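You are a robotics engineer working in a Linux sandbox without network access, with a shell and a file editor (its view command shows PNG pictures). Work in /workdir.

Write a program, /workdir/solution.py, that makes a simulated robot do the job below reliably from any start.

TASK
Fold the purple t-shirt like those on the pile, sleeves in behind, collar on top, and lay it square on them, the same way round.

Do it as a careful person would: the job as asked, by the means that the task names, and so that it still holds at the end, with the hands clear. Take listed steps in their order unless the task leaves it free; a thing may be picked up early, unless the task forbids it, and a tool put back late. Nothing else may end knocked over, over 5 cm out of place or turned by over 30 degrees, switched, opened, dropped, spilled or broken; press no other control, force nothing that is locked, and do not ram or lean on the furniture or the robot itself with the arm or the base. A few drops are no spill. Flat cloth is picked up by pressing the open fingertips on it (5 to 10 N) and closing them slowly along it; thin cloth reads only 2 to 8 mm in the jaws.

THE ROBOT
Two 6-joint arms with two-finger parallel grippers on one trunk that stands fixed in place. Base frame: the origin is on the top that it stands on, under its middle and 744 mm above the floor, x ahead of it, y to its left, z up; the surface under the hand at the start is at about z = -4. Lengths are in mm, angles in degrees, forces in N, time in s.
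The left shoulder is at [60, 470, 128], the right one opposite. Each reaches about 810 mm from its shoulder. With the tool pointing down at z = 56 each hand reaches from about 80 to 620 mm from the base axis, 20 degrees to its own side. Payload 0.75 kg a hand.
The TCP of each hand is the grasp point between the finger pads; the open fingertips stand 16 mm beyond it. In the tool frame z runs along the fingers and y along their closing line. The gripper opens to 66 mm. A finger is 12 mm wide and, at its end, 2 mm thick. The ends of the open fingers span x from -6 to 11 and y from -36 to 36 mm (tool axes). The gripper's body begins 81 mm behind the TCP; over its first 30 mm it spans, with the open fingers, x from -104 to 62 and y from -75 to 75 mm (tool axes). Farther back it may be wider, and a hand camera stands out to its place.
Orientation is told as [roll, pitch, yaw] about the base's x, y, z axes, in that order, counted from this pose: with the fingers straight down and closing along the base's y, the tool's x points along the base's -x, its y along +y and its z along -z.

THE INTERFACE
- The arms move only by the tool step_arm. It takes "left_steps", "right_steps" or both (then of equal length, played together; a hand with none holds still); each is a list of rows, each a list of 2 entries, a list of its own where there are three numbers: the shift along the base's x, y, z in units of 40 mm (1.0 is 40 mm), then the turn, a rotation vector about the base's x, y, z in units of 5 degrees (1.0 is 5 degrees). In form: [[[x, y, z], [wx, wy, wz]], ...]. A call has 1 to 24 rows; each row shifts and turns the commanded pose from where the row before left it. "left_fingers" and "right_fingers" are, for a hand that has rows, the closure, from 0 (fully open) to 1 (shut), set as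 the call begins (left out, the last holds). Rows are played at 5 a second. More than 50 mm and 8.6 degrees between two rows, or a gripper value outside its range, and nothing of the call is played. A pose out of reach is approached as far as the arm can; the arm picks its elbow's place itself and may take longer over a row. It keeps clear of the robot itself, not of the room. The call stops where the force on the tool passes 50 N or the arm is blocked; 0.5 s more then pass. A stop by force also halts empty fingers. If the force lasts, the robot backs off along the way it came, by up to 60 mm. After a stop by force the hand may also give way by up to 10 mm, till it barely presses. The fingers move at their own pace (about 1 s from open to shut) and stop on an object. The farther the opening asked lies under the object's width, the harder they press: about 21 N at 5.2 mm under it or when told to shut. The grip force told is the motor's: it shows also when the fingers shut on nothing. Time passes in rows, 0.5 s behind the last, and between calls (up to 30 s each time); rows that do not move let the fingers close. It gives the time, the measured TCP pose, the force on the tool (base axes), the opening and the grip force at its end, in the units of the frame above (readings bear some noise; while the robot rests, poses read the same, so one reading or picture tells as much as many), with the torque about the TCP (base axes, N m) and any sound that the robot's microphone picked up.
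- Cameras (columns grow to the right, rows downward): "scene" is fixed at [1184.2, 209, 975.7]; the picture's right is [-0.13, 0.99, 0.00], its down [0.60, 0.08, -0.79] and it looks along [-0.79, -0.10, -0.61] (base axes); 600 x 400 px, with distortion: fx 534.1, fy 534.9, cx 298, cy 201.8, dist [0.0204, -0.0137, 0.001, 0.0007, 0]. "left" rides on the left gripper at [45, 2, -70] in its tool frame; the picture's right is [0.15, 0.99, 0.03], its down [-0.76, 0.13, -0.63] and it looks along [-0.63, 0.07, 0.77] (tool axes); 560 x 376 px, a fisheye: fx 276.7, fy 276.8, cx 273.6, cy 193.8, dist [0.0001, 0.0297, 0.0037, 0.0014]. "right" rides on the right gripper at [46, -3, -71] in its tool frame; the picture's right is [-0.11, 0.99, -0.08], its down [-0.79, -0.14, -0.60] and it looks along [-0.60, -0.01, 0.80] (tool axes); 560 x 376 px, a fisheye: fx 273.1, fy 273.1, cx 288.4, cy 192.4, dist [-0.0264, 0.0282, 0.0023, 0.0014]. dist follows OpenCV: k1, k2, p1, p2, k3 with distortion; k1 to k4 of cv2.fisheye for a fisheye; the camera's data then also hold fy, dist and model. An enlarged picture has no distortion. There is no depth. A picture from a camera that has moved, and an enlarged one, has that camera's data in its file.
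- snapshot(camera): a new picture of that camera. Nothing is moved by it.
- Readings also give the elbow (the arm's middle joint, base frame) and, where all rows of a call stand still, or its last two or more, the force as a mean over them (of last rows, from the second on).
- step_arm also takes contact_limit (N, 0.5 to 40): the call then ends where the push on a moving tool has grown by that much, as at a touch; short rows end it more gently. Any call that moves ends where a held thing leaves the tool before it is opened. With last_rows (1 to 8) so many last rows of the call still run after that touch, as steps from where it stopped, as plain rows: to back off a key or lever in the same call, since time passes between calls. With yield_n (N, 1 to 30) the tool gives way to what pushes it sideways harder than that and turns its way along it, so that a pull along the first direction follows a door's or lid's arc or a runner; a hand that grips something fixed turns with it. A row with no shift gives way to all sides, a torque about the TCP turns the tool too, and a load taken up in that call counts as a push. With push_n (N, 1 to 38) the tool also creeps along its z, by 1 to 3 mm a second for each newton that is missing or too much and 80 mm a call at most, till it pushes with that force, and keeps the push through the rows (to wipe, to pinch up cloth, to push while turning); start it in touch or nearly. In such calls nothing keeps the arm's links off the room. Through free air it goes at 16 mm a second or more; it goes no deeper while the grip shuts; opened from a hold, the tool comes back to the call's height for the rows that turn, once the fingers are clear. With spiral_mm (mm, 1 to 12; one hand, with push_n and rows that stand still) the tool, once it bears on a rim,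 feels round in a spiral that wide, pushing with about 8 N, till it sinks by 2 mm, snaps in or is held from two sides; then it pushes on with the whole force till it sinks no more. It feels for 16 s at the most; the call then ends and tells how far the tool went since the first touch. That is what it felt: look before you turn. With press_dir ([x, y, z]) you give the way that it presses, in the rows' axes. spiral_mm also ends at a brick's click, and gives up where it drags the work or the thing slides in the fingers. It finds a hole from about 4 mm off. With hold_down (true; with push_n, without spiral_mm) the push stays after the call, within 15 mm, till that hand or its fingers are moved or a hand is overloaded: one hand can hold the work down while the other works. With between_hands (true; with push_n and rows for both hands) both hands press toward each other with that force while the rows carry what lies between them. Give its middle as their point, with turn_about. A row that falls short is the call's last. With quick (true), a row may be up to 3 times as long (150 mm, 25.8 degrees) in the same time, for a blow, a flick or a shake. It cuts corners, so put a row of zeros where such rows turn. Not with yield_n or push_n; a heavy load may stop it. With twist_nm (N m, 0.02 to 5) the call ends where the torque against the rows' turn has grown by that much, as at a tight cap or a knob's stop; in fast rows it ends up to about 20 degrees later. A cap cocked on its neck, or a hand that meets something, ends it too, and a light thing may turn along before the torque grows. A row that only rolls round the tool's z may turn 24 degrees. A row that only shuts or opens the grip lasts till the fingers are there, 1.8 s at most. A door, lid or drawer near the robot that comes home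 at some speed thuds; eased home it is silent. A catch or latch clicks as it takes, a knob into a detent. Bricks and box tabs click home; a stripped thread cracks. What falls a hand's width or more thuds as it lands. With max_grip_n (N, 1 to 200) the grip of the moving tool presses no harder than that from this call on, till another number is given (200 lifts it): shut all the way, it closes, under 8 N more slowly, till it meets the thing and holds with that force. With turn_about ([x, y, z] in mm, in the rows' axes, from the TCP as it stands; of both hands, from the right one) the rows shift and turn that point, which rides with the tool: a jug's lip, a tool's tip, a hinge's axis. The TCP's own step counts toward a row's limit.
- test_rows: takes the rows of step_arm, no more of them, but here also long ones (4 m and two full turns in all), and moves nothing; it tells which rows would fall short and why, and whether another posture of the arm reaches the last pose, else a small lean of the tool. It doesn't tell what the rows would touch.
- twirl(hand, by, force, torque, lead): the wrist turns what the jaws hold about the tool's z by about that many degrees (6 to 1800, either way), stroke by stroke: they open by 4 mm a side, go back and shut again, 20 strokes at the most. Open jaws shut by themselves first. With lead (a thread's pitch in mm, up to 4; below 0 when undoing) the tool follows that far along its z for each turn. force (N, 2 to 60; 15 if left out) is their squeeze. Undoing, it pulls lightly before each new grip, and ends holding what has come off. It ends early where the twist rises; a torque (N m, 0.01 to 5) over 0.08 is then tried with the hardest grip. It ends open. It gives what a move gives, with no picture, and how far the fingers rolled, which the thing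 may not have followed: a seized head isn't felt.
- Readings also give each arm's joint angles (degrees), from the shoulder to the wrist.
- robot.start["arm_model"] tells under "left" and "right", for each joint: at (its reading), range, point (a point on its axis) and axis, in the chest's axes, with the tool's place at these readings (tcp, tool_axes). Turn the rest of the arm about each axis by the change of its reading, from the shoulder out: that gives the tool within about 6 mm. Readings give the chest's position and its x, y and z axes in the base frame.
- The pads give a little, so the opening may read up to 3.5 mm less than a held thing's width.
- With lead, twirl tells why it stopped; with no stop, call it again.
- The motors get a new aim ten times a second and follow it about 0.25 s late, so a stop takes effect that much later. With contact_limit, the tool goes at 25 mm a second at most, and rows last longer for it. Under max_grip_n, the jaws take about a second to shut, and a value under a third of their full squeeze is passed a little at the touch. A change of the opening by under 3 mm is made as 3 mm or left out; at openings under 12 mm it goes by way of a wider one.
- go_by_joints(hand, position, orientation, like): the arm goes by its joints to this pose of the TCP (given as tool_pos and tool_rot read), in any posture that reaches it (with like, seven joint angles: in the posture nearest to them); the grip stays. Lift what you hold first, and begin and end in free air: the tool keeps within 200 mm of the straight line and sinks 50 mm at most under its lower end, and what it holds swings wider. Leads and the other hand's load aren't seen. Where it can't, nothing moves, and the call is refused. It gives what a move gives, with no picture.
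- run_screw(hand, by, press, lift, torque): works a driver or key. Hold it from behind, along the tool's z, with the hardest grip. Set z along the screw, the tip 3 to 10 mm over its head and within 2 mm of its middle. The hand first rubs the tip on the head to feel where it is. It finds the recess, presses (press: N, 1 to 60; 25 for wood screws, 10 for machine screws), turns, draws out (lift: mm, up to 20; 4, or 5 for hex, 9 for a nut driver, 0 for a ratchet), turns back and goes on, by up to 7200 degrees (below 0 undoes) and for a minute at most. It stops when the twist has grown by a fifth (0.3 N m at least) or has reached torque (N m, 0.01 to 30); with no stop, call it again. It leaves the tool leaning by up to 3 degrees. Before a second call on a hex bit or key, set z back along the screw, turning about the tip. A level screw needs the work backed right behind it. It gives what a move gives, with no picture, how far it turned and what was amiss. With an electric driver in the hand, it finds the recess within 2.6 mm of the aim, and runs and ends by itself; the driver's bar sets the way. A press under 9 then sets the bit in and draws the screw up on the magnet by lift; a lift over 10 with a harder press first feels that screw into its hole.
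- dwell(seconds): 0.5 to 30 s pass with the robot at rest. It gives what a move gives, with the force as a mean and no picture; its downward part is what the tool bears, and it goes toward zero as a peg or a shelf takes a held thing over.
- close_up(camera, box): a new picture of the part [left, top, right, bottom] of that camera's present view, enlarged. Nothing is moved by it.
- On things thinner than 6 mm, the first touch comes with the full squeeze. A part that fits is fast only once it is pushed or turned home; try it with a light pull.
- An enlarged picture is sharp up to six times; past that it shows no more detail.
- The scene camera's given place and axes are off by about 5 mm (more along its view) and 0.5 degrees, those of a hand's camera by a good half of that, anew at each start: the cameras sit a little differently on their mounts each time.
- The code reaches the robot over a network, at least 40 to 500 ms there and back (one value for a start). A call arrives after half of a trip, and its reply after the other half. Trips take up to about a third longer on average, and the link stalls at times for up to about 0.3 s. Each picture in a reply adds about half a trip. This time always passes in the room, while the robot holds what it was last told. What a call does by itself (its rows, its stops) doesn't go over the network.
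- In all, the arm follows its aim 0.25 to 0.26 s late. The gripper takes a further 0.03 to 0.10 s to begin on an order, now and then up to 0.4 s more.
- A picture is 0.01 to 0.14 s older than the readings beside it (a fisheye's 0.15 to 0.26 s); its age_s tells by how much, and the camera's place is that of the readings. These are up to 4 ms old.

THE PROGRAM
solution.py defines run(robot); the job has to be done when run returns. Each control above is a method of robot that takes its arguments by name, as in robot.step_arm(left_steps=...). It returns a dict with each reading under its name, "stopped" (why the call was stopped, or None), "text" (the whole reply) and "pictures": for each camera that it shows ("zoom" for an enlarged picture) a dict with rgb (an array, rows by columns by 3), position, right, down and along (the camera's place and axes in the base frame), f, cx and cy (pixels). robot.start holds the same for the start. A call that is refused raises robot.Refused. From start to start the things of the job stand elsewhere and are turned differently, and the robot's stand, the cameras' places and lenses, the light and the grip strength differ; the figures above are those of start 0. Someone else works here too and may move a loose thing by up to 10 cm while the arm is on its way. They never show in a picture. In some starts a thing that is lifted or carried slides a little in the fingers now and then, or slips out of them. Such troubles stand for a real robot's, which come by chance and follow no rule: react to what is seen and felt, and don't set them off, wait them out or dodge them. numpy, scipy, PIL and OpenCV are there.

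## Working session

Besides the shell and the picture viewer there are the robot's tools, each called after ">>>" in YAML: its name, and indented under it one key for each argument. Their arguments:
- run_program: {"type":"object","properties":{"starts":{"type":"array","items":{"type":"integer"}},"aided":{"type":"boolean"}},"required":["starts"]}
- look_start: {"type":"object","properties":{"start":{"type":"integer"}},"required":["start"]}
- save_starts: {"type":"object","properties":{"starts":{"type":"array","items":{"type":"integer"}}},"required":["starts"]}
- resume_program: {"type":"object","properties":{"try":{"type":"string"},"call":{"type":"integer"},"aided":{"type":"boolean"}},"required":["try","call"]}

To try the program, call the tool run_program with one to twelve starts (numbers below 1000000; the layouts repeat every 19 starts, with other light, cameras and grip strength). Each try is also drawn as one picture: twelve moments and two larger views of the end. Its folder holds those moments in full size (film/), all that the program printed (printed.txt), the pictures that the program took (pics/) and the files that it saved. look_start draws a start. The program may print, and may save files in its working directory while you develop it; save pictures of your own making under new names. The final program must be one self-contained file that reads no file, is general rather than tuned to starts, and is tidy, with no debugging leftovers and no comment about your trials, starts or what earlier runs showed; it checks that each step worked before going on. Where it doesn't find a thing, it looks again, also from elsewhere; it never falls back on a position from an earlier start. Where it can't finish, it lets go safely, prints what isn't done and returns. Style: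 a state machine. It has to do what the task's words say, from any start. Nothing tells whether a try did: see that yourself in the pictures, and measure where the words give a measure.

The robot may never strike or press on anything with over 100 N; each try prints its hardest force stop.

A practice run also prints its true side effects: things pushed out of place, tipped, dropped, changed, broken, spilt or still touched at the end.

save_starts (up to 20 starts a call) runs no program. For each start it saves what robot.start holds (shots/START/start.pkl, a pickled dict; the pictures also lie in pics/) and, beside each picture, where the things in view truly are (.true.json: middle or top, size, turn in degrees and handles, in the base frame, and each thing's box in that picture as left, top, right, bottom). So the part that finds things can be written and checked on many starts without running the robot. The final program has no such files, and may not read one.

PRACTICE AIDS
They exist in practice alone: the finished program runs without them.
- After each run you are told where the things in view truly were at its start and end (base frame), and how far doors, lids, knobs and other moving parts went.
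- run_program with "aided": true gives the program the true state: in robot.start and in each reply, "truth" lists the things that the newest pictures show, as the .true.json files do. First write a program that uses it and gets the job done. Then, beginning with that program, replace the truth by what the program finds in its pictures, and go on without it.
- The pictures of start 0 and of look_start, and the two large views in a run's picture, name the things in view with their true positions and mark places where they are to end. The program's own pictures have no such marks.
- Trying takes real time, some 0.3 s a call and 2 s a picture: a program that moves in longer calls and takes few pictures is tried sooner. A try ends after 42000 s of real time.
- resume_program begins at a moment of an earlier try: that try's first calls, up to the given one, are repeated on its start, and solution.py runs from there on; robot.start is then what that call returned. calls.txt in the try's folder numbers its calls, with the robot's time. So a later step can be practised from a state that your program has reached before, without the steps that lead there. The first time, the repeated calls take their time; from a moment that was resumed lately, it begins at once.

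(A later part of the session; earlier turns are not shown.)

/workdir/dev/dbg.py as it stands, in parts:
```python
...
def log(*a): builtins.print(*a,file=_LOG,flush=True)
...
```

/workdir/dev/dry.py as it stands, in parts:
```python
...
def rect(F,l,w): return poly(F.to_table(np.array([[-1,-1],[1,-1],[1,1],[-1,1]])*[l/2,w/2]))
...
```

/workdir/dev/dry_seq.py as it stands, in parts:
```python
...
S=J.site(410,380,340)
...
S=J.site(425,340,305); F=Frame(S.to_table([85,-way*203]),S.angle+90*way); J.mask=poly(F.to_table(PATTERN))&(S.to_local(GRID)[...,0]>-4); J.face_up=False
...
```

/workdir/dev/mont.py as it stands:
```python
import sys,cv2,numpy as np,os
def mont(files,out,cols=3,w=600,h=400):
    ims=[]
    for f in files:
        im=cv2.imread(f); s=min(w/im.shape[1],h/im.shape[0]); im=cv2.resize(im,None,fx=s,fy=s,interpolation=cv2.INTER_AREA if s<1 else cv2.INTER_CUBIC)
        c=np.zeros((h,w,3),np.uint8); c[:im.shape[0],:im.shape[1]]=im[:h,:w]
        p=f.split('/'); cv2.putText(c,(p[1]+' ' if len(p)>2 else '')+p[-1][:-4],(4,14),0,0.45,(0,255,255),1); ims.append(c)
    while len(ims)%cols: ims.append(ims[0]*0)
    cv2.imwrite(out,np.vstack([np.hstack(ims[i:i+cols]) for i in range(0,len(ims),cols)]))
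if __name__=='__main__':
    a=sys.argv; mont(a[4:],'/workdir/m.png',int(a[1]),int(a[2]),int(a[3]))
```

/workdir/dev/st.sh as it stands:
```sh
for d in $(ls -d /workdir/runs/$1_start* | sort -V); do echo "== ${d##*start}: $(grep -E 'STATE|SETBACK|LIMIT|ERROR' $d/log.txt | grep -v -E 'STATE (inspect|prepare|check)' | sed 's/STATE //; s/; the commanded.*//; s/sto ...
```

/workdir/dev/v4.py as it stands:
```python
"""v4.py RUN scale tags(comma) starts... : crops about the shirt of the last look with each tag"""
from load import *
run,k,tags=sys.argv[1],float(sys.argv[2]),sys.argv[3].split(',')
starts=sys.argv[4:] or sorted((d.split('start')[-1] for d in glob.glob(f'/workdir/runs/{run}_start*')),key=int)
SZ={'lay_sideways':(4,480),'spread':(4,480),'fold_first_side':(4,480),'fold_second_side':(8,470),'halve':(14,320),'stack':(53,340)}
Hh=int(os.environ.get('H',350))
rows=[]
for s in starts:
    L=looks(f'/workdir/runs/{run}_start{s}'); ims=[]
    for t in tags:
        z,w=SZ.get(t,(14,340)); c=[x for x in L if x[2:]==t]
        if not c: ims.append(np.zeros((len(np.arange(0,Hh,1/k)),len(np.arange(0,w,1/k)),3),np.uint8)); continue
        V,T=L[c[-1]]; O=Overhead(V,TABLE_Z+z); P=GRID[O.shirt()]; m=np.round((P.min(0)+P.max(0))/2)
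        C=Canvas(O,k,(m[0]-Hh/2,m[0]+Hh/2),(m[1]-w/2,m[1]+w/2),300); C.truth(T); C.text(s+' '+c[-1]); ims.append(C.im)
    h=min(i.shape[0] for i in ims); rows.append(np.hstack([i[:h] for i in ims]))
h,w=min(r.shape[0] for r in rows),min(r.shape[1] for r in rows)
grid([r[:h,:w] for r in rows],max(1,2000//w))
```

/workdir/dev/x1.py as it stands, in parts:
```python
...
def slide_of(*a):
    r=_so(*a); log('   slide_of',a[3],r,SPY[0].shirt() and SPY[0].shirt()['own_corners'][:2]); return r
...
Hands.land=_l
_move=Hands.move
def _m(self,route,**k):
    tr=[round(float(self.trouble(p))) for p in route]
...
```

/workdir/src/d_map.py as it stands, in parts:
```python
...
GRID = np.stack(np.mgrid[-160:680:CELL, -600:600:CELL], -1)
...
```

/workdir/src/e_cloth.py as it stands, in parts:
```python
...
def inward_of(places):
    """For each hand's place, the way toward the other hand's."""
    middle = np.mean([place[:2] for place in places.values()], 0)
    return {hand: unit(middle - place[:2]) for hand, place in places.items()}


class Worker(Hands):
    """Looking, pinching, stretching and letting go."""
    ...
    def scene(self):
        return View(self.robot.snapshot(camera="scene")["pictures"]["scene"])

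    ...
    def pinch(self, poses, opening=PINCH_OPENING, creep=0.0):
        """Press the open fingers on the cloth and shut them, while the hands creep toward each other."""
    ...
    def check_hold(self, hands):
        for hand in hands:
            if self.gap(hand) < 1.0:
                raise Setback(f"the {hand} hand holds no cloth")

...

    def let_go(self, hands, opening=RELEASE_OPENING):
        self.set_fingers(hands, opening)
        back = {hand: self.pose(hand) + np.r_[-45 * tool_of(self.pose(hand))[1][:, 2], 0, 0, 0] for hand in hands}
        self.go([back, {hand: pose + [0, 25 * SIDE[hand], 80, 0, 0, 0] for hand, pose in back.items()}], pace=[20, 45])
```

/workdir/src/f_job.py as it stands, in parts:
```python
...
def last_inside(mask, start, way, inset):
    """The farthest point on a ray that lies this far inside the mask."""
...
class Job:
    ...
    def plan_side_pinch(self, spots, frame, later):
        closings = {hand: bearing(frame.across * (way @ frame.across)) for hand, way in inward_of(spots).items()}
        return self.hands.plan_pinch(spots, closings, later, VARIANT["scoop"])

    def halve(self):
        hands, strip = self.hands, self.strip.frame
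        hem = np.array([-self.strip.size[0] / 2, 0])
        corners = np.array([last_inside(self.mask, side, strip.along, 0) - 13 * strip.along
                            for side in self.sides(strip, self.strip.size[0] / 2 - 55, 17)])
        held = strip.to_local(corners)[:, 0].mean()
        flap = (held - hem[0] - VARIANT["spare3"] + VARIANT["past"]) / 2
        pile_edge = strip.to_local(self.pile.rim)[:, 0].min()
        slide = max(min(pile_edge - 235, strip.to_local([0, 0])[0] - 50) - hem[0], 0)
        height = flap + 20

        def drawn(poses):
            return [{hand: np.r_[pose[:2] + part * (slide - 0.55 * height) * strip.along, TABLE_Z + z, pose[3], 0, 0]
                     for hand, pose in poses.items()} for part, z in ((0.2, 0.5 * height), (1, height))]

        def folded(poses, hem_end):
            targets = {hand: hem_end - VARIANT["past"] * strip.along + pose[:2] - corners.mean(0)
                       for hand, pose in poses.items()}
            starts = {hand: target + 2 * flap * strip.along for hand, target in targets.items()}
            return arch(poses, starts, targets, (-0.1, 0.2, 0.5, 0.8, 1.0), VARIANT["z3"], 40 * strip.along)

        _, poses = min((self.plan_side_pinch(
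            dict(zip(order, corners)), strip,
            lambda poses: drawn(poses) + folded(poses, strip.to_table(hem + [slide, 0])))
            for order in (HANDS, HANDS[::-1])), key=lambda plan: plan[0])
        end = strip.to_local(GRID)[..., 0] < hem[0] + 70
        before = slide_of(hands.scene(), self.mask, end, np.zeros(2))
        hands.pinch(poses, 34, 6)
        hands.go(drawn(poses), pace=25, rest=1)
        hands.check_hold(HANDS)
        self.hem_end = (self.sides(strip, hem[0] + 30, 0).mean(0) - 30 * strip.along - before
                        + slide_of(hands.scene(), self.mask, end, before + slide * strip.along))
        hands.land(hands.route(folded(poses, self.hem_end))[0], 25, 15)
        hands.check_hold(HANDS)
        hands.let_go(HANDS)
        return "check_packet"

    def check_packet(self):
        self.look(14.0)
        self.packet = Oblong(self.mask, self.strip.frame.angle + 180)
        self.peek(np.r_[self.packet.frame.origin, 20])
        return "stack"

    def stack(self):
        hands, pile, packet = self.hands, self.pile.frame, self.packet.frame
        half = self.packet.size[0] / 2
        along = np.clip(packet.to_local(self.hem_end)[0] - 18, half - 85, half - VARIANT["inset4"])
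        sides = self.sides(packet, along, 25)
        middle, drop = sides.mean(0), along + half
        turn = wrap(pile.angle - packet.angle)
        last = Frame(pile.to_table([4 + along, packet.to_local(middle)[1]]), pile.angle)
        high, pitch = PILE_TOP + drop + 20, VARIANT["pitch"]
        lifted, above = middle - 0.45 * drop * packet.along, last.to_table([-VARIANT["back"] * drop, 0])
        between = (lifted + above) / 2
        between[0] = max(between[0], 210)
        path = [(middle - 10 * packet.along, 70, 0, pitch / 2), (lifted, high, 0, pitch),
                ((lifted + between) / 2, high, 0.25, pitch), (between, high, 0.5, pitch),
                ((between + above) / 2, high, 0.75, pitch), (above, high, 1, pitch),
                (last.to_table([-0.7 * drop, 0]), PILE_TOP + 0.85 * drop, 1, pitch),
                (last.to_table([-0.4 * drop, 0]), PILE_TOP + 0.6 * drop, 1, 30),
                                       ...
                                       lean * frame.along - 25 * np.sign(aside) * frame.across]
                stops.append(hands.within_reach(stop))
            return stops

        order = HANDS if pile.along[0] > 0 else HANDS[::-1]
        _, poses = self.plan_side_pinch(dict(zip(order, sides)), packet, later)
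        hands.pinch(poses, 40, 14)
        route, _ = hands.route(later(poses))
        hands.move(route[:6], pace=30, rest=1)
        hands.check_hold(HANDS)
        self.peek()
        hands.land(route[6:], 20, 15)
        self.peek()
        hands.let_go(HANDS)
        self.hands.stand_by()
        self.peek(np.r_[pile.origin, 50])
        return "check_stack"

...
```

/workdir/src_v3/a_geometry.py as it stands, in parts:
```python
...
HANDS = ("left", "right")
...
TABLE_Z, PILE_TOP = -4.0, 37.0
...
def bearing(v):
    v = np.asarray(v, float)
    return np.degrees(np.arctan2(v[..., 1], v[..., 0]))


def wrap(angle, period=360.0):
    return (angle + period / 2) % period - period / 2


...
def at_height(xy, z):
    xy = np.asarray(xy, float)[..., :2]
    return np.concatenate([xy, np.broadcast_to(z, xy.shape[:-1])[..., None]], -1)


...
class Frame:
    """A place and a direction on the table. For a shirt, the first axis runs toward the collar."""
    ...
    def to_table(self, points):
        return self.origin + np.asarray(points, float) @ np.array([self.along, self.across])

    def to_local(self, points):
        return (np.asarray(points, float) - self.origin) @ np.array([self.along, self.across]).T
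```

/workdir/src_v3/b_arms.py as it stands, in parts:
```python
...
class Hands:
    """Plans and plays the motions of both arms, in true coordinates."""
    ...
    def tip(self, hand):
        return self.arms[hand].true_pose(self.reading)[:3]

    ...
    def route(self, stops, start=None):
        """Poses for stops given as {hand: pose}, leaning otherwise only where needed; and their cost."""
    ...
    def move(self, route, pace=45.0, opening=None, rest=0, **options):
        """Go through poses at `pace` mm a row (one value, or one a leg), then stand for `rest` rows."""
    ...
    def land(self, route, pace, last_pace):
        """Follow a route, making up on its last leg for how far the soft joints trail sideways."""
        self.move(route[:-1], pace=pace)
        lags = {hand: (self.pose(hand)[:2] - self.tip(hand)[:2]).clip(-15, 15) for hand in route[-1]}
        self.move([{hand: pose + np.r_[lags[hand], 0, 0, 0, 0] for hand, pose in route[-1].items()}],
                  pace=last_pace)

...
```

View /workdir/m.png

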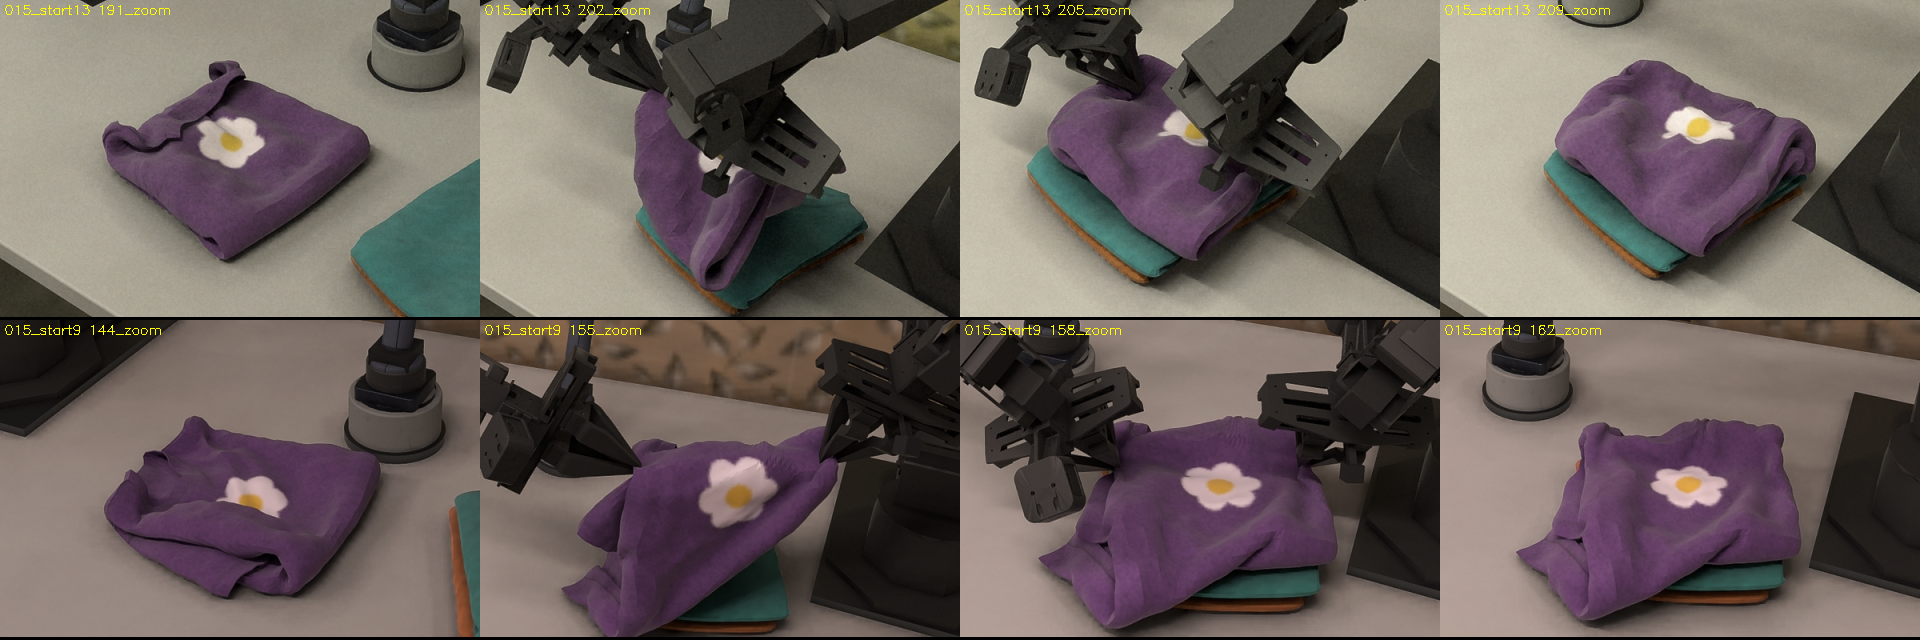

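```bash
cd /workdir && cp -r src src_v4 && cat dev/dry.sh dev/dry.py dev/dry_seq.py
```

```text
cd /workdir/dev; (python dry.py $1 0 1 2 3 4 5 6 7 8 9 > /tmp/d1.txt 2>&1 &  python dry.py $1 10 11 12 13 14 15 16 17 18 > /tmp/d2.txt 2>&1; wait); cat /tmp/d1.txt /tmp/d2.txt | sed 's/array//g; s/\.,//g; s/  */ /g' | cut -c1-200
"""Kinematic dry run over all layouts with a scripted cloth."""
import sys,json,glob,pickle,time,inspect
exec(''.join(open(f).read() for f in sorted(glob.glob('/workdir/src/*.py'))))
np.set_printoptions(suppress=True,precision=0,linewidth=200)
exec(open('/workdir/dev/'+sys.argv[1]+'.py').read())
class Fake:
    class Refused(Exception): pass
    def __init__(s,st): s.start=st; s.r={k:v for k,v in st.items() if k!='pictures'}; s.r['stopped']=None; s.r['text']=''; s.t=0
    def dwell(s,seconds): return dict(s.r)
    def step_arm(s,**k):
        for h in HANDS:
            if h+'_steps' not in k: continue
            rows=np.array(k[h+'_steps']); lim=3 if k.get('quick') else 1
            assert len(rows)<=24 and norm(rows[:,0]).max()*40<=50*lim and norm(rows[:,1]).max()*5<=8.6*lim,(norm(rows[:,0]).max()*40,norm(rows[:,1]).max()*5)
            Rm=Rotation.from_euler('xyz',s.r[h+'_tool_rot'],degrees=True)
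            for r in rows: Rm=Rotation.from_rotvec(r[1]*5,degrees=True)*Rm
            s.r[h+'_tool_rot']=Rm.as_euler('xyz',degrees=True); s.r[h+'_tool_pos']=s.r[h+'_tool_pos']+rows[:,0].sum(0)*40
            s.r[h+'_wrist_force']=[0,0,9]; s.r[h+'_grasp_force']=17
            if h+'_fingers' in k: s.r[h+'_finger_gap']=max(3.5,66*(1-k[h+'_fingers']))
        s.t+=.2*len(rows)+.65
        return dict(s.r)
def poly(P):
    m=np.zeros(GRID.shape[:2],np.uint8); cv2.fillPoly(m,[cells(P).round().astype(np.int32)],1); return m>0
def rect(F,l,w): return poly(F.to_table(np.array([[-1,-1],[1,-1],[1,1],[-1,1]])*[l/2,w/2]))
EDGE={2:410,8:385,12:380,14:415,17:430,1:640,5:640,6:520,7:640}
PILE={8:([123,239],107)}
for n in map(int,sys.argv[2:] or range(19)):
    st=pickle.load(open(f'/workdir/shots/{n}/start.pkl','rb')); T=[t for f in glob.glob(f'/workdir/shots/{n}/pics/*.true.json') for t in json.load(open(f))['things']]
    piles=sorted([t for t in T if t['name']=='folded t-shirt'],key=lambda t:-t['centre'][2])
    c,yaw=(piles[0]['centre'],piles[0]['yaw']) if piles else PILE[n]
    R=Fake(st); J=Job(R); H=J.hands; VARIANT.update(variant(n)); J.peek=lambda *a:0; H.scene=lambda:0; slide_of=lambda v,m,p,e:e; H.view=lambda h:None
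    J.edge=Frame([EDGE.get(n,480),0],0); F=Frame(c,yaw+90); J.pile=Oblong(rect(Frame(F.to_table([-6,0]),F.angle),208,173),F.angle); J.size=J.pile.size+[13,5]; H.pile=J.pile
    J.pile_hand,J.free_hand=HANDS if c[1]>0 else HANDS[::-1]; out=[]
    def mv(route,f=H.move,**k):
        last={h:H.pose(h) for h in route[0]}; tr=[]
        for p in route:
            tr+=[max(round(float(H.trouble({h:last[h]+a*(p[h]-last[h]) for h in p}))) for a in(.33,.66)),round(float(H.trouble(p)))]; last=p
        who='<'.join(x.function for x in inspect.stack(0)[1:5] if x.function not in('go','shift','<module>'))
        if max(tr)>8 and 'set_fingers' not in who: out.append('   %s %s %s'%(who,tr,route[int(np.argmax(tr))//2]))
        return f(route,**k)
    H.move=mv
    J.look=lambda height=0:H.survey(); J.look(); t0=time.process_time()
    exec(open('/workdir/dev/dry_seq.py').read())
    print(n,'t=%.0f cpu %.0f'%(R.t,time.process_time()-t0),*out,sep='\n' if out else ' ')
import os
way=SIDE[J.pile_hand]
S=J.site(410,380,340)
F=Frame(S.to_table([138,-way*195]),S.angle+90*way); J.mask=poly(F.to_table(PATTERN)); J.emblem=F.to_table([305,0]); J.face_up=True
assert J.inspect()=='fold_first_side'
J.fold_first_side()
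S=J.site(425,340,305); F=Frame(S.to_table([85,-way*203]),S.angle+90*way); J.mask=poly(F.to_table(PATTERN))&(S.to_local(GRID)[...,0]>-4); J.face_up=False
assert J.check_first_side()=='fold_second_side'
J.fold_second_side()
J.mask=rect(Frame(S.to_table([85,way*7]),S.angle+90),420,178); J.check_strip()
show=lambda t:out.append('      %s '%t+' '.join(str(H.pose(h)) for h in HANDS)) if os.environ.get('V') else 0
_p,_l=H.pinch,H.let_go
H.pinch=lambda *a:(_p(*a),show('pinch')); H.let_go=lambda *a:(show('letgo'),_l(*a))
J.halve()
J.face_up=True
J.mask=rect(Frame(J.hem_end+80*J.strip.frame.along,S.angle+90),212,178); J.check_packet(); J.stack(); J.look()
print(S.origin,S.angle,end=' ')
```

```bash
cd /workdir && python - <<'E'
import re
p='src/f_job.py'; s=open(p).read()
a=s.index('    def halve(self):'); b=s.index('    def check_packet(self):')
s=s[:a]+'''    def halve(self):
        hands, strip, length = self.hands, self.strip.frame, self.strip.size[0]
        sides = self.sides(strip, length / 2 - 55, 17)
        held = min(strip.to_local(last_inside(self.mask, side, strip.along, 0))[0] for side in sides) - 10
        corners = sides + (held - length / 2 + 55) * strip.along
        hem = self.sides(strip, 30 - length / 2, 0) - 30 * strip.along
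        flap = (held + length / 2) / 2 - 15
        ahead = min(strip.to_local(self.pile.rim)[:, 0].min() + 45, strip.to_local([0, 0])[0] + 240)
        raised = strip.to_table([max(ahead, 280 - length / 2), 0])
        raised[0] = np.clip(raised[0], 215, 250)
        way = Frame(raised, bearing(raised - hem.mean(0)))

        def carried(poses, frame, path):
            return [{hand: np.r_[frame.to_table([along, (pose[:2] - corners.mean(0)) @ strip.across]), TABLE_Z + z,
                                 pose[3] + wrap(frame.angle - strip.angle), lean * frame.along]
                     for hand, pose in poses.items()} for along, z, lean in path]

        def drawn(poses):
            return (carried(poses, Frame(0.7 * corners.mean(0) + 0.3 * raised, strip.angle), [(0, 100, 0)])
                    + carried(poses, way, [(0, flap, 0)]))

        def folded(poses, hem_end):
            return carried(poses, Frame(hem_end, bearing(raised - hem_end)),
                           [(VARIANT["short"] + part * flap, VARIANT["z3"] + VARIANT["slope"] * part * flap, 45 - 25 * part)
                            for part in (1.0, 0.7, 0.4, 0.15, 0.0)])

        _, poses = min((self.plan_side_pinch(
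            dict(zip(order, corners)), strip, lambda poses: drawn(poses) + folded(poses, way.to_table([-280, 0])))
            for order in (HANDS, HANDS[::-1])), key=lambda plan: plan[0])
        end = strip.to_local(GRID)[..., 0] < 70 - length / 2
        before = slide_of(hands.scene(), self.mask, end, np.zeros(2))
        hands.pinch(poses, 34, 6)
        hands.lower(hands.route(drawn(poses))[0], 25)
        hands.check_hold(HANDS)
        expected = before + way.to_table([-280, 0]) - hem.mean(0)
        self.hem = hem - before + slide_of(hands.scene(), self.mask, end, expected)
        self.peek()
        hands.lower(hands.route(folded(poses, self.hem.mean(0)))[0], 22)
        hands.check_hold(HANDS)
        self.peek()
        hands.let_go(HANDS)
        return "check_packet"

'''+s[b:]
a=s.index('    def stack(self):'); b=s.index('        turn = wrap(pile.angle - packet.angle)')
s=s[:a]+'''    def stack(self):
        hands, pile, packet = self.hands, self.pile.frame, self.packet.frame
        half, hem = self.packet.size[0] / 2, packet.to_local(self.hem[::-1])
        along = min(hem[:, 0].mean() - VARIANT["inset4"], half - 45)
        upper = packet.to_local(self.sides(packet, along, 0))[:, 1]
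        sides = packet.to_table([[along, way * (np.clip(way * under, way * over - 12, way * over) - 22)]
                                 for way, over, under in zip((1, -1), upper, hem[:, 1])])
        middle, drop = sides.mean(0), along + half
'''+s[b:]
s=s.replace('''        hands.move(route[:6], pace=30, rest=1)
        hands.check_hold(HANDS)
        self.peek()
        hands.land(route[6:], 20, 15)
        self.peek()
''','''        hands.move(route[:2], pace=25)
        self.peek()
        hands.move(route[2:5], pace=30)
        hands.lower(route[5:7], 20)
        hands.check_hold(HANDS)
        self.peek()
        hands.lower(route[7:], 20)
        self.peek()
''')
open(p,'w').write(s)
p='src/e_cloth.py'; s=open(p).read()
s=s.replace('''    def let_go(self''','''    def lower(self, route, pace):
        """Carry cloth leg by leg, making up for how the soft joints trail, but not for the cloth's pull."""
        for poses in route:
            lags = {hand: (self.pose(hand)[:3] - self.tip(hand)).clip(-15, 15) for hand in poses}
            inward = {hand: at_height(way, 0.0) for hand, way in inward_of(poses).items()}
            pull = np.mean([lags[hand] @ inward[hand] for hand in poses])
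            self.move([{hand: pose + np.r_[lags[hand] - pull * inward[hand], 0, 0, 0]
                        for hand, pose in poses.items()}], pace=pace)

    def let_go(self''')
open(p,'w').write(s)
p='dev/x1.py'; s=open(p).read()
s=s.replace('''_move=Hands.move
''','''_lower=Worker.lower
def _lo(self,route,*a):
    _lower(self,route,*a); log('   landed',{h:(p,self.tip(h)-p[:3]) for h,p in route[-1].items()})
Worker.lower=_lo
_move=Hands.move
''')
open(p,'w').write(s)
p='dev/dry_seq.py'; s=open(p).read()
s=s.replace("J.mask=rect(Frame(J.hem_end+80*J.strip.frame.along,S.angle+90),212,178)","J.mask=rect(Frame(J.hem.mean(0)+80*J.strip.frame.along,S.angle+90),218,182)")
open(p,'w').write(s)
E
cat > dev/e12.py <<'E'
VARIANT={}
STARTS=[0,4,6,18,9,7,20,8,12,15,13,3]
LIMIT={'spread':2,'lay_sideways':4,'fold_first_side':2}; WALL=2600
def variant(n):
    i=STARTS.index(n) if n in STARTS else n
    return dict(scoop=8, short=[10,22][i//3%2], z3=[20,30][i%2], slope=[0.65,0.85][i//2%2], inset4=[20,45][i//6%2], pitch=[20,45][i//2%2], back=0.85, pull=[3,9][i%2])
E
sh dev/dry.sh e12
```

```text
[135. -80.] 0.0 0 t=105 cpu 5
[135. 110.] 0.0 1 t=107 cpu 4
[105. -90.] 0.0 2 t=104 cpu 4
[ 135. -130.] -5.0 3 t=107 cpu 4
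[ 135. -120.] 0.0 4 t=105 cpu 4
[135. 120.] 0.0 5 t=107 cpu 4
[135. 80.] 0.0 6
t=104 cpu 4
 land<pinch<<lambda><stack [0, 9] {'left': ([139 20 -4 -90 8 -0.]), 'right': ([300 20 -4 90 -8 24.])}
[135. 80.] 0.0 7
t=105 cpu 5
 land<pinch<<lambda><stack [0, 9] {'left': ([139 20 -4 -90 8 -0.]), 'right': ([300 20 -4 90 -8 24.])}
[ 85. -120.] 0.0 8 t=104 cpu 4
[ 165. -120.] 0.0 9 t=105 cpu 4
[ 125. -130.] -5.0 10 t=107 cpu 5
[135. -80.] 0.0 11
t=104 cpu 5
 land<pinch<<lambda><stack [0, 9] {'left': ([140 -11 -4 -90 8 -0.]), 'right': ([301 -11 -4 90 -8 24.])}
[ 85. -120.] 0.0 12 t=104 cpu 4
[ 135. -100.] 0.0 13 t=106 cpu 5
[105. -80.] 0.0 14
t=103 cpu 5
 land<pinch<<lambda><stack [1, 9] {'left': ([119 -20 -4 -90 8 20.]), 'right': ([284 -20 -4 90 -8 0.])}
[135. -80.] 0.0 15
t=105 cpu 5
 land<pinch<<lambda><stack [0, 9] {'left': ([140 -11 -4 -90 8 -0.]), 'right': ([301 -11 -4 90 -8 24.])}
[135. -80.] 0.0 16 t=104 cpu 5
[ 115. -100.] 0.0 17 t=105 cpu 5
[ 145. -130.] -5.0 18 t=108 cpu 5
```

```bash
cd /workdir && cat src/*.py dev/dbg.py dev/x1.py dev/e12.py > solution.py; python -c "import solution"
```

```text
(no output)
```

>>> run_program:
  starts: [0,4,6,18,9,7,20,8,12,15,13,3]
  aided: true

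```text
start 0: the program ran to its end; ended at 233 s after 143 calls; force stops 0; side effects: none; picture: runs/016_start0/film.png
truly, at the start (base frame, mm): purple t-shirt middle [264.0, -166.0, 21.0], its own corners (two of the hem, then the upper outer ends) [[248.0, -156.0, -3.0], [271.0, -219.0, -3.0], [286.0, -258.0, 1.0], [213.0, -81.0, -4.0]], the middle of its top edge [243.0, -279.0, -3.0], 24% lying open; folded t-shirt middle [264.0, 314.0, 27.0], turned 81.0 degrees; folded t-shirt middle [255.0, 316.0, 6.0], turned 78.0 degrees
truly, at the end (base frame, mm): purple t-shirt middle [263.0, 289.0, 53.0], its own corners (two of the hem, then the upper outer ends) [[166.0, 255.0, 40.0], [272.0, 186.0, 4.0], [303.0, 370.0, 38.0], [219.0, 288.0, 38.0]], the middle of its top edge [235.0, 308.0, 61.0], 23% lying open

start 4: the program ran to its end; ended at 213 s after 152 calls; force stops 0; side effects: none; picture: runs/016_start4/film.png
truly, at the start (base frame, mm): purple t-shirt middle [282.0, -137.0, 21.0], its own corners (two of the hem, then the upper outer ends) [[267.0, -125.0, -4.0], [283.0, -190.0, -4.0], [293.0, -231.0, 0.0], [239.0, -47.0, -4.0]], the middle of its top edge [249.0, -247.0, -4.0], 24% lying open; folded t-shirt middle [183.0, 228.0, 26.0], turned 95.0 degrees; folded t-shirt middle [171.0, 220.0, 5.0], turned 93.0 degrees
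truly, at the end (base frame, mm): purple t-shirt middle [190.0, 249.0, 56.0], its own corners (two of the hem, then the upper outer ends) [[164.0, 303.0, 45.0], [118.0, 322.0, 18.0], [217.0, 259.0, 45.0], [176.0, 192.0, 37.0]], the middle of its top edge [80.0, 209.0, 42.0], 27% lying open

start 6: the program ran to its end; ended at 239 s after 165 calls; force stops 0; side effects: none; picture: runs/016_start6/film.png
truly, at the start (base frame, mm): purple t-shirt middle [210.0, 207.0, 23.0], its own corners (two of the hem, then the upper outer ends) [[228.0, 201.0, -2.0], [192.0, 257.0, -2.0], [169.0, 292.0, 2.0], [279.0, 136.0, -2.0]], the middle of its top edge [206.0, 322.0, -2.0], 24% lying open; folded t-shirt middle [288.0, -322.0, 28.0], turned -68.0 degrees; folded t-shirt middle [296.0, -309.0, 7.0], turned -71.0 degrees
truly, at the end (base frame, mm): purple t-shirt middle [259.0, -317.0, 55.0], its own corners (two of the hem, then the upper outer ends) [[322.0, -260.0, 44.0], [339.0, -340.0, 40.0], [253.0, -309.0, 56.0], [212.0, -285.0, 62.0]], the middle of its top edge [370.0, -286.0, 45.0], 28% lying open

start 18: the program ran to its end; ended at 244 s after 150 calls; force stops 1, the hardest at 61 N; side effects: none; picture: runs/016_start18/film.png
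truly, at the start (base frame, mm): purple t-shirt middle [223.0, -172.0, 21.0], its own corners (two of the hem, then the upper outer ends) [[205.0, -166.0, -3.0], [242.0, -222.0, -3.0], [266.0, -257.0, 1.0], [153.0, -103.0, -4.0]], the middle of its top edge [230.0, -287.0, -3.0], 24% lying open; folded t-shirt middle [200.0, 238.0, 27.0], turned 64.0 degrees; folded t-shirt middle [191.0, 234.0, 5.0], turned 61.0 degrees
truly, at the end (base frame, mm): purple t-shirt middle [208.0, 233.0, 53.0], its own corners (two of the hem, then the upper outer ends) [[129.0, 243.0, 39.0], [146.0, 302.0, 45.0], [170.0, 217.0, 53.0], [173.0, 121.0, 21.0]], the middle of its top edge [92.0, 261.0, 39.0], 30% lying open

start 9: the program ran to its end; ended at 200 s after 151 calls; force stops 0; side effects: none; picture: runs/016_start9/film.png
truly, at the start (base frame, mm): purple t-shirt middle [216.0, -266.0, 16.0], its own corners (two of the hem, then the upper outer ends) [[198.0, -259.0, -9.0], [231.0, -317.0, -8.0], [252.0, -354.0, -4.0], [151.0, -191.0, -9.0]], the middle of its top edge [214.0, -381.0, -8.0], 24% lying open; folded t-shirt middle [168.0, 229.0, 21.0], turned 113.0 degrees; folded t-shirt middle [160.0, 217.0, 0.0], turned 110.0 degrees
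truly, at the end (base frame, mm): purple t-shirt middle [174.0, 248.0, 46.0], its own corners (two of the hem, then the upper outer ends) [[94.0, 172.0, 39.0], [87.0, 226.0, 42.0], [183.0, 233.0, 41.0], [262.0, 202.0, 43.0]], the middle of its top edge [128.0, 179.0, 62.0], 24% lying open

start 7: the program ran to its end; ended at 242 s after 167 calls; force stops 0; side effects: none; picture: runs/016_start7/film.png
truly, at the start (base frame, mm): purple t-shirt middle [225.0, 194.0, 24.0], its own corners (two of the hem, then the upper outer ends) [[244.0, 190.0, 0.0], [202.0, 243.0, 0.0], [176.0, 275.0, 4.0], [300.0, 130.0, 0.0]], the middle of its top edge [210.0, 308.0, 0.0], 24% lying open; folded t-shirt middle [309.0, -325.0, 30.0], turned -56.0 degrees; folded t-shirt middle [315.0, -320.0, 9.0], turned -59.0 degrees
truly, at the end (base frame, mm): purple t-shirt middle [284.0, -308.0, 48.0], its own corners (two of the hem, then the upper outer ends) [[227.0, -200.0, 5.0], [307.0, -191.0, 42.0], [341.0, -418.0, 47.0], [305.0, -302.0, 50.0]], the middle of its top edge [355.0, -338.0, 80.0], 32% lying open

start 20: the program ran to its end; ended at 309 s after 175 calls; force stops 0; side effects: none; picture: runs/016_start20/film.png
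truly, at the start (base frame, mm): purple t-shirt middle [240.0, 282.0, 19.0], its own corners (two of the hem, then the upper outer ends) [[258.0, 274.0, -6.0], [227.0, 334.0, -6.0], [208.0, 371.0, -2.0], [301.0, 204.0, -6.0]], the middle of its top edge [247.0, 397.0, -6.0], 24% lying open; folded t-shirt middle [141.0, -242.0, 24.0], turned -113.0 degrees; folded t-shirt middle [150.0, -242.0, 3.0], turned -116.0 degrees
truly, at the end (base frame, mm): purple t-shirt middle [113.0, -254.0, 54.0], its own corners (two of the hem, then the upper outer ends) [[172.0, -256.0, 38.0], [103.0, -291.0, 40.0], [99.0, -259.0, 64.0], [103.0, -201.0, 56.0]], the middle of its top edge [139.0, -262.0, 40.0], 21% lying open

start 8: the program ran to its end; ended at 202 s after 142 calls; force stops 0; side effects: none; picture: runs/016_start8/film.png
truly, at the start (base frame, mm): purple t-shirt middle [112.0, -152.0, 25.0], its own corners (two of the hem, then the upper outer ends) [[99.0, -138.0, 0.0], [105.0, -205.0, 1.0], [109.0, -247.0, 5.0], [85.0, -57.0, 0.0]], the middle of its top edge [62.0, -256.0, 1.0], 24% lying open
truly, at the end (base frame, mm): purple t-shirt middle [152.0, 255.0, 60.0], its own corners (two of the hem, then the upper outer ends) [[131.0, 172.0, 42.0], [107.0, 337.0, 50.0], [162.0, 268.0, 46.0], [189.0, 194.0, 42.0]], the middle of its top edge [104.0, 214.0, 42.0], 25% lying open

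start 12: the program ran to its end; ended at 237 s after 154 calls; force stops 0; side effects: kid tee is still touched; picture: runs/016_start12/film.png
truly, at the start (base frame, mm): purple t-shirt middle [118.0, -214.0, 17.0], its own corners (two of the hem, then the upper outer ends) [[99.0, -213.0, -7.0], [150.0, -256.0, -7.0], [183.0, -283.0, -3.0], [31.0, -166.0, -8.0]], the middle of its top edge [157.0, -322.0, -7.0], 24% lying open; folded t-shirt middle [115.0, 228.0, 23.0], turned 95.0 degrees; folded t-shirt middle [103.0, 221.0, 2.0], turned 92.0 degrees
truly, at the end (base frame, mm): purple t-shirt middle [89.0, -96.0, 7.0], its own corners (two of the hem, then the upper outer ends) [[206.0, -99.0, 0.0], [113.0, -230.0, -3.0], [161.0, -122.0, 3.0], [113.0, -47.0, 6.0]], the middle of its top edge [142.0, -173.0, -3.0], 26% lying open

start 15: the program ran to its end; ended at 193 s after 141 calls; force stops 0; side effects: none; picture: runs/016_start15/film.png
truly, at the start (base frame, mm): purple t-shirt middle [212.0, -200.0, 25.0], its own corners (two of the hem, then the upper outer ends) [[197.0, -189.0, 1.0], [216.0, -253.0, 1.0], [229.0, -294.0, 5.0], [166.0, -113.0, 1.0]], the middle of its top edge [185.0, -312.0, 1.0], 24% lying open; folded t-shirt middle [283.0, 284.0, 31.0], turned 79.0 degrees; folded t-shirt middle [273.0, 289.0, 10.0], turned 77.0 degrees
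truly, at the end (base frame, mm): purple t-shirt middle [304.0, 283.0, 61.0], its own corners (two of the hem, then the upper outer ends) [[255.0, 294.0, 49.0], [297.0, 360.0, 45.0], [335.0, 263.0, 51.0], [289.0, 257.0, 56.0]], the middle of its top edge [264.0, 298.0, 69.0], 22% lying open

start 13: the program ran to its end; ended at 286 s after 190 calls; force stops 0; side effects: none; picture: runs/016_start13/film.png
truly, at the start (base frame, mm): purple t-shirt middle [260.0, -225.0, 25.0], its own corners (two of the hem, then the upper outer ends) [[242.0, -225.0, 1.0], [292.0, -268.0, 1.0], [325.0, -295.0, 5.0], [174.0, -177.0, 1.0]], the middle of its top edge [299.0, -334.0, 1.0], 24% lying open; folded t-shirt middle [210.0, 253.0, 31.0], turned 87.0 degrees; folded t-shirt middle [200.0, 255.0, 10.0], turned 84.0 degrees
truly, at the end (base frame, mm): purple t-shirt middle [207.0, 258.0, 55.0], its own corners (two of the hem, then the upper outer ends) [[103.0, 191.0, 45.0], [127.0, 315.0, 48.0], [186.0, 238.0, 57.0], [212.0, 268.0, 46.0]], the middle of its top edge [147.0, 267.0, 62.0], 26% lying open

start 3: the program ran to its end; ended at 235 s after 158 calls; force stops 0; side effects: none; picture: runs/016_start3/film.png
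truly, at the start (base frame, mm): purple t-shirt middle [229.0, -240.0, 21.0], its own corners (two of the hem, then the upper outer ends) [[213.0, -229.0, -3.0], [234.0, -293.0, -3.0], [247.0, -333.0, 1.0], [180.0, -154.0, -4.0]], the middle of its top edge [205.0, -352.0, -3.0], 24% lying open; folded t-shirt middle [250.0, 224.0, 27.0], turned 71.0 degrees; folded t-shirt middle [240.0, 225.0, 6.0], turned 68.0 degrees
truly, at the end (base frame, mm): purple t-shirt middle [175.0, -69.0, 7.0], its own corners (two of the hem, then the upper outer ends) [[350.0, 68.0, 9.0], [215.0, 28.0, -3.0], [232.0, -35.0, -1.0], [283.0, -228.0, 8.0]], the middle of its top edge [94.0, -221.0, -3.0], 48% lying open
```

```bash
cd /workdir && sh dev/st.sh 016; cd dev; python v4.py 016 0.8 fold_second_side,halve,stack
```

```text
== 0: spread;lay_sideways;fold_first_side;fold_second_side;halve;stack;
== 3: spread;lay_sideways;fold_first_side;fold_second_side;halve;stack;SETBACK a pose was out of reach;SETBACK2  4 (right hand): the held thing left the tool;spread;LIMIT spread;
== 4: spread;lay_sideways;fold_first_side;fold_second_side;halve;stack;
== 6: spread;lay_sideways;lay_sideways;fold_first_side;fold_second_side;halve;stack;
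== 7: spread;lay_sideways;lay_sideways;fold_first_side;fold_second_side;halve;stack;
== 8: spread;lay_sideways;fold_first_side;fold_second_side;halve;stack;
== 9: spread;lay_sideways;fold_first_side;fold_second_side;halve;stack;
== 12: spread;lay_sideways;fold_first_side;fold_second_side;halve;stack;SETBACK a pose was out of reach;SETBACK2  1 (right hand): the held thing left the tool;spread;LIMIT spread;
== 13: spread;lay_sideways;lay_sideways;lay_sideways;fold_first_side;fold_second_side;halve;stack;
== 15: spread;lay_sideways;fold_first_side;fold_second_side;halve;stack;
== 18: spread;lay_sideways;SETBACK  1 (right hand): the force on the tool passed its limit at 61 N (the readings are from after the stop);fold_first_side;fold_second_side;halve;stack;
== 20: spread;lay_sideways;lay_sideways;fold_first_side;fold_second_side;halve;stack;
```

View /workdir/m.png

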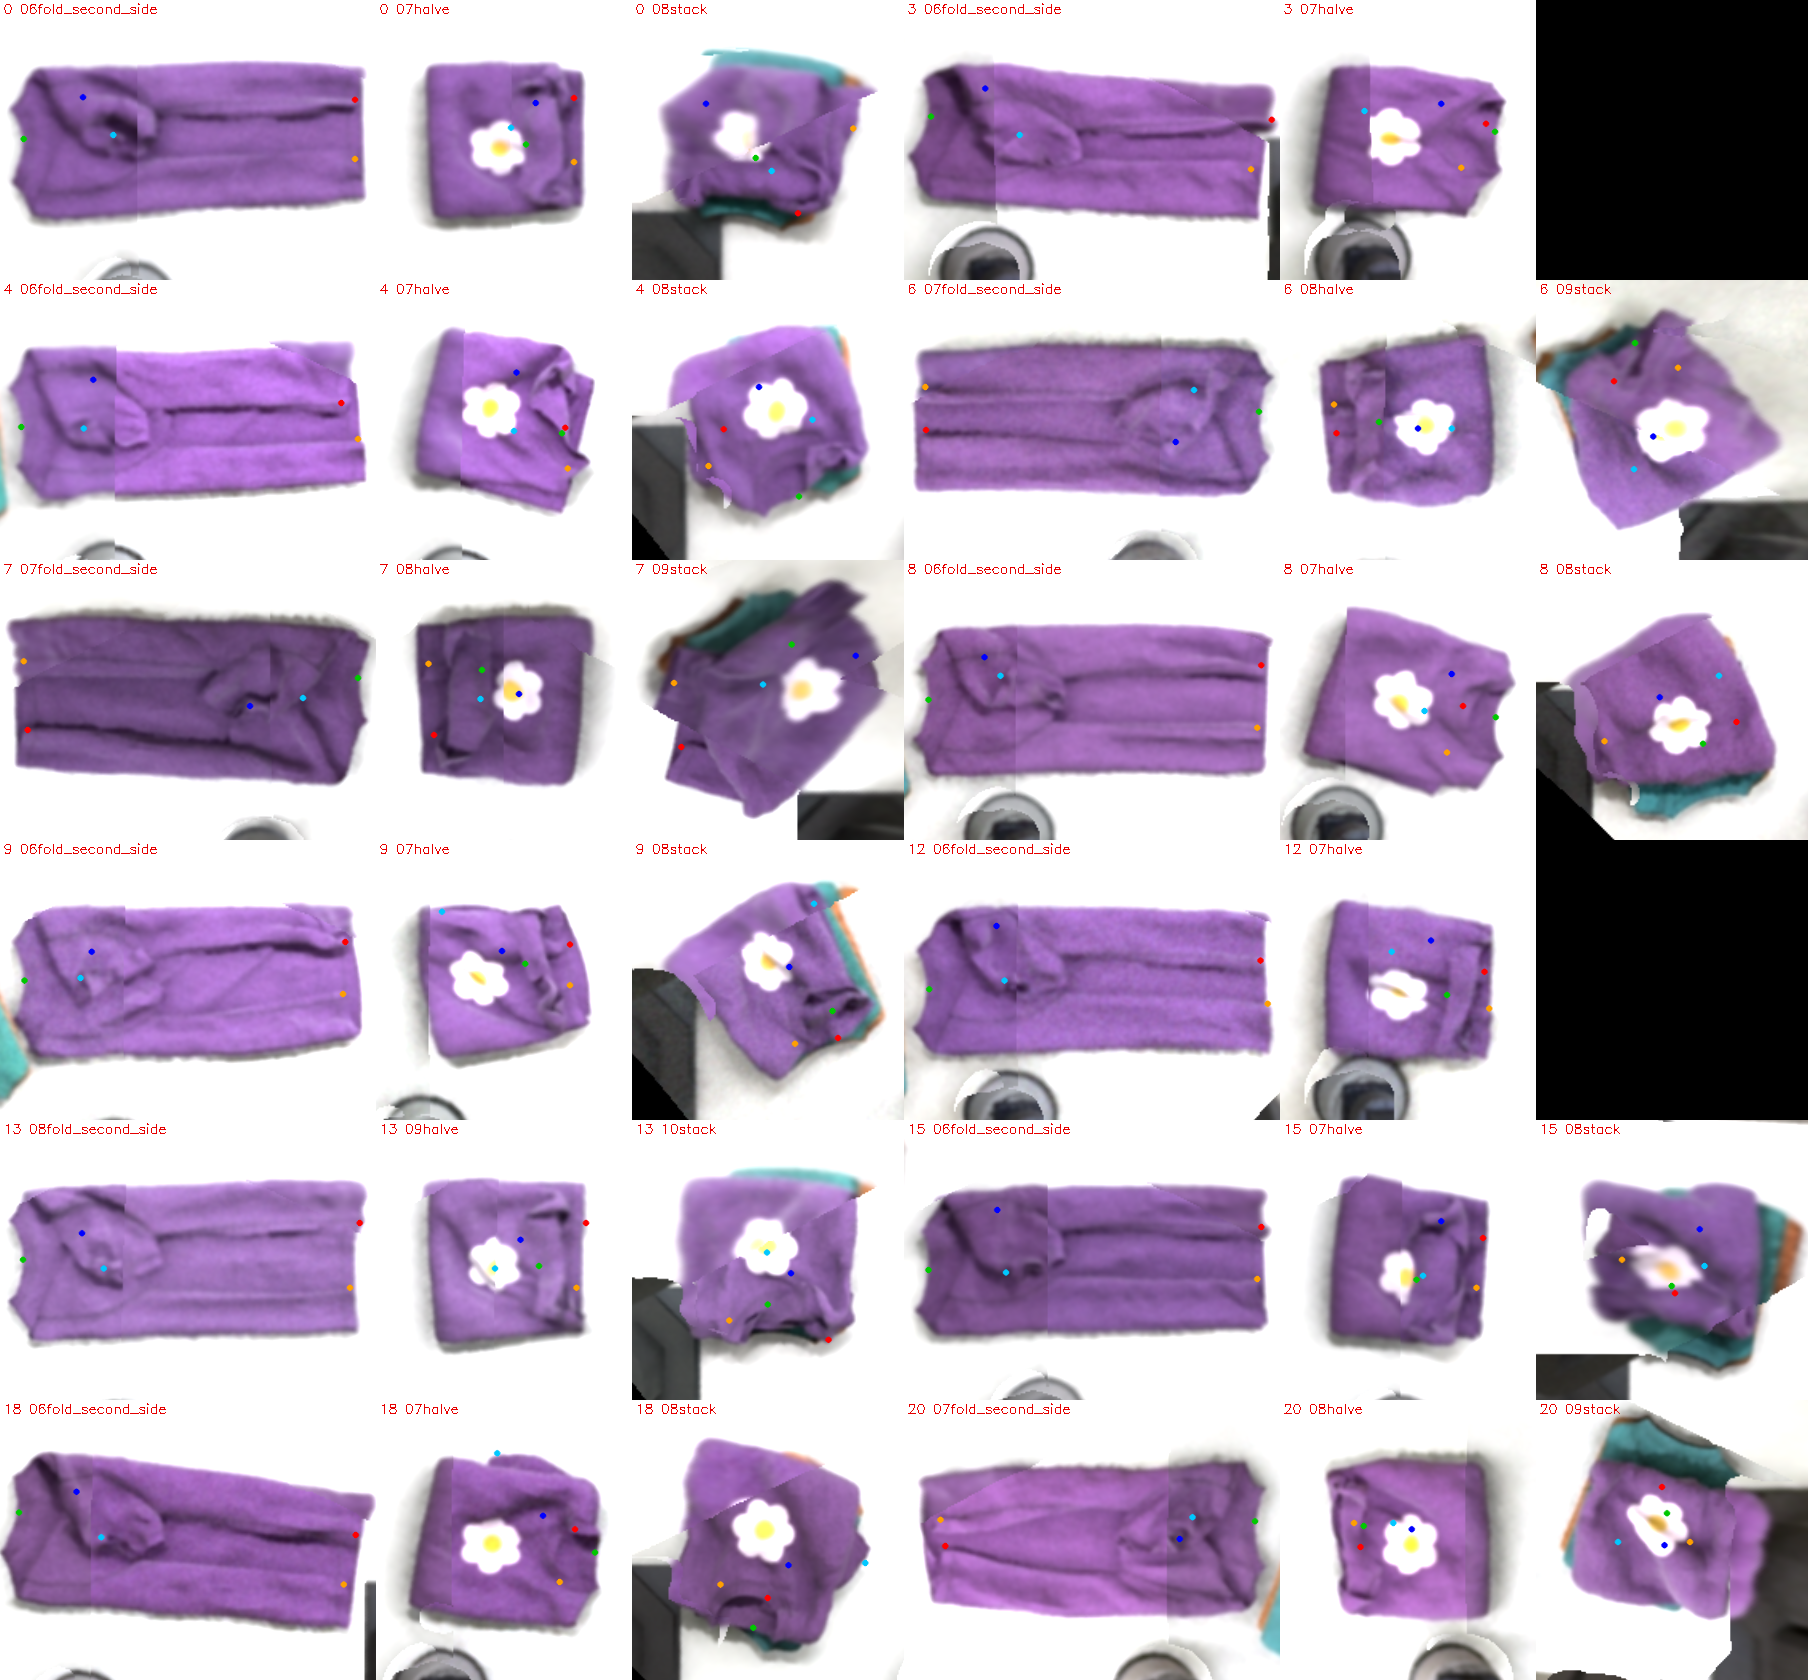

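```bash
cd /workdir && grep -B12 "SETBACK" runs/016_start18/log.txt | cut -c1-260; python dev/mont.py 4 480 320 $(for s in 8 18 13; do ls runs/016_start$s/pics/*zoom.png; ls runs/016_start$s/pics/*scene.png | tail -1; done)
```

```text
#53 _m<lift_pair<lay_out w591 t77.7 L [327, 90, 400] F[0.4, -1.2, -2.3] g3.5/17 R [327, -221, 407] F[0.3, -0.4, -4.1] g3.1/17 
#54 _m<stretch<lay_out w598 t78.7 L [328, 103, 406] F[4.0, -5.4, 5.5] g3.5/17 R [324, -232, 411] F[5.6, 4.6, 8.0] g3.1/17 
   tension -0.4 at 326
#55 _m<stretch<lay_out w605 t79.6 L [328, 114, 407] F[5.3, -6.7, 7.3] g3.5/17 R [324, -244, 411] F[4.9, 5.7, 7.0] g3.1/17 
   tension 0.7 at 349
#56 _m<stretch<lay_out w612 t80.5 L [327, 125, 407] F[6.1, -7.7, 7.3] g3.5/18 R [324, -256, 412] F[4.7, 6.7, 6.8] g3.1/16 
   tension 1.6 at 371
#57 _m<stretch<lay_out w621 t81.7 L [318, 138, 418] F[-4.9, 2.1, -9.4] g3.5/17 R [323, -265, 411] F[5.2, 10.5, 7.7] g3.1/16 
   tension 5.6 at 396
#58 _m<lay_out<lay_sideways w672 t87.2 L [188, 74, 48] F[0.5, -9.9, 0.5] g3.1/17 R [187, -327, 54] F[3.6, 7.9, -0.3] g3.1/17 
#59 _m<lay_out<lay_sideways w691 t89.1 L [146, 68, 18] F[2.0, -5.6, 3.1] g3.1/16 R [150, -327, 18] F[1.2, 0.0, 16.5] g3.1/16 
#60 _m<set_fingers<let_go w702 t90.3 L [144, 71, 15] F[-1.0, 2.4, -0.1] g30.4/0 R [142, -328, 23] F[-0.1, -0.2, 0.5] g21.1/0 EXTRA ['stops so far: 1, the hardest at 61 N', 'stopped in row 1 (right hand): the force on the tool passed its limit at 61 N (the read
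SETBACK stopped in row 1 (right hand): the force on the tool passed its limit at 61 N (the readings are from after the stop); the commanded pose is now the measured one
```

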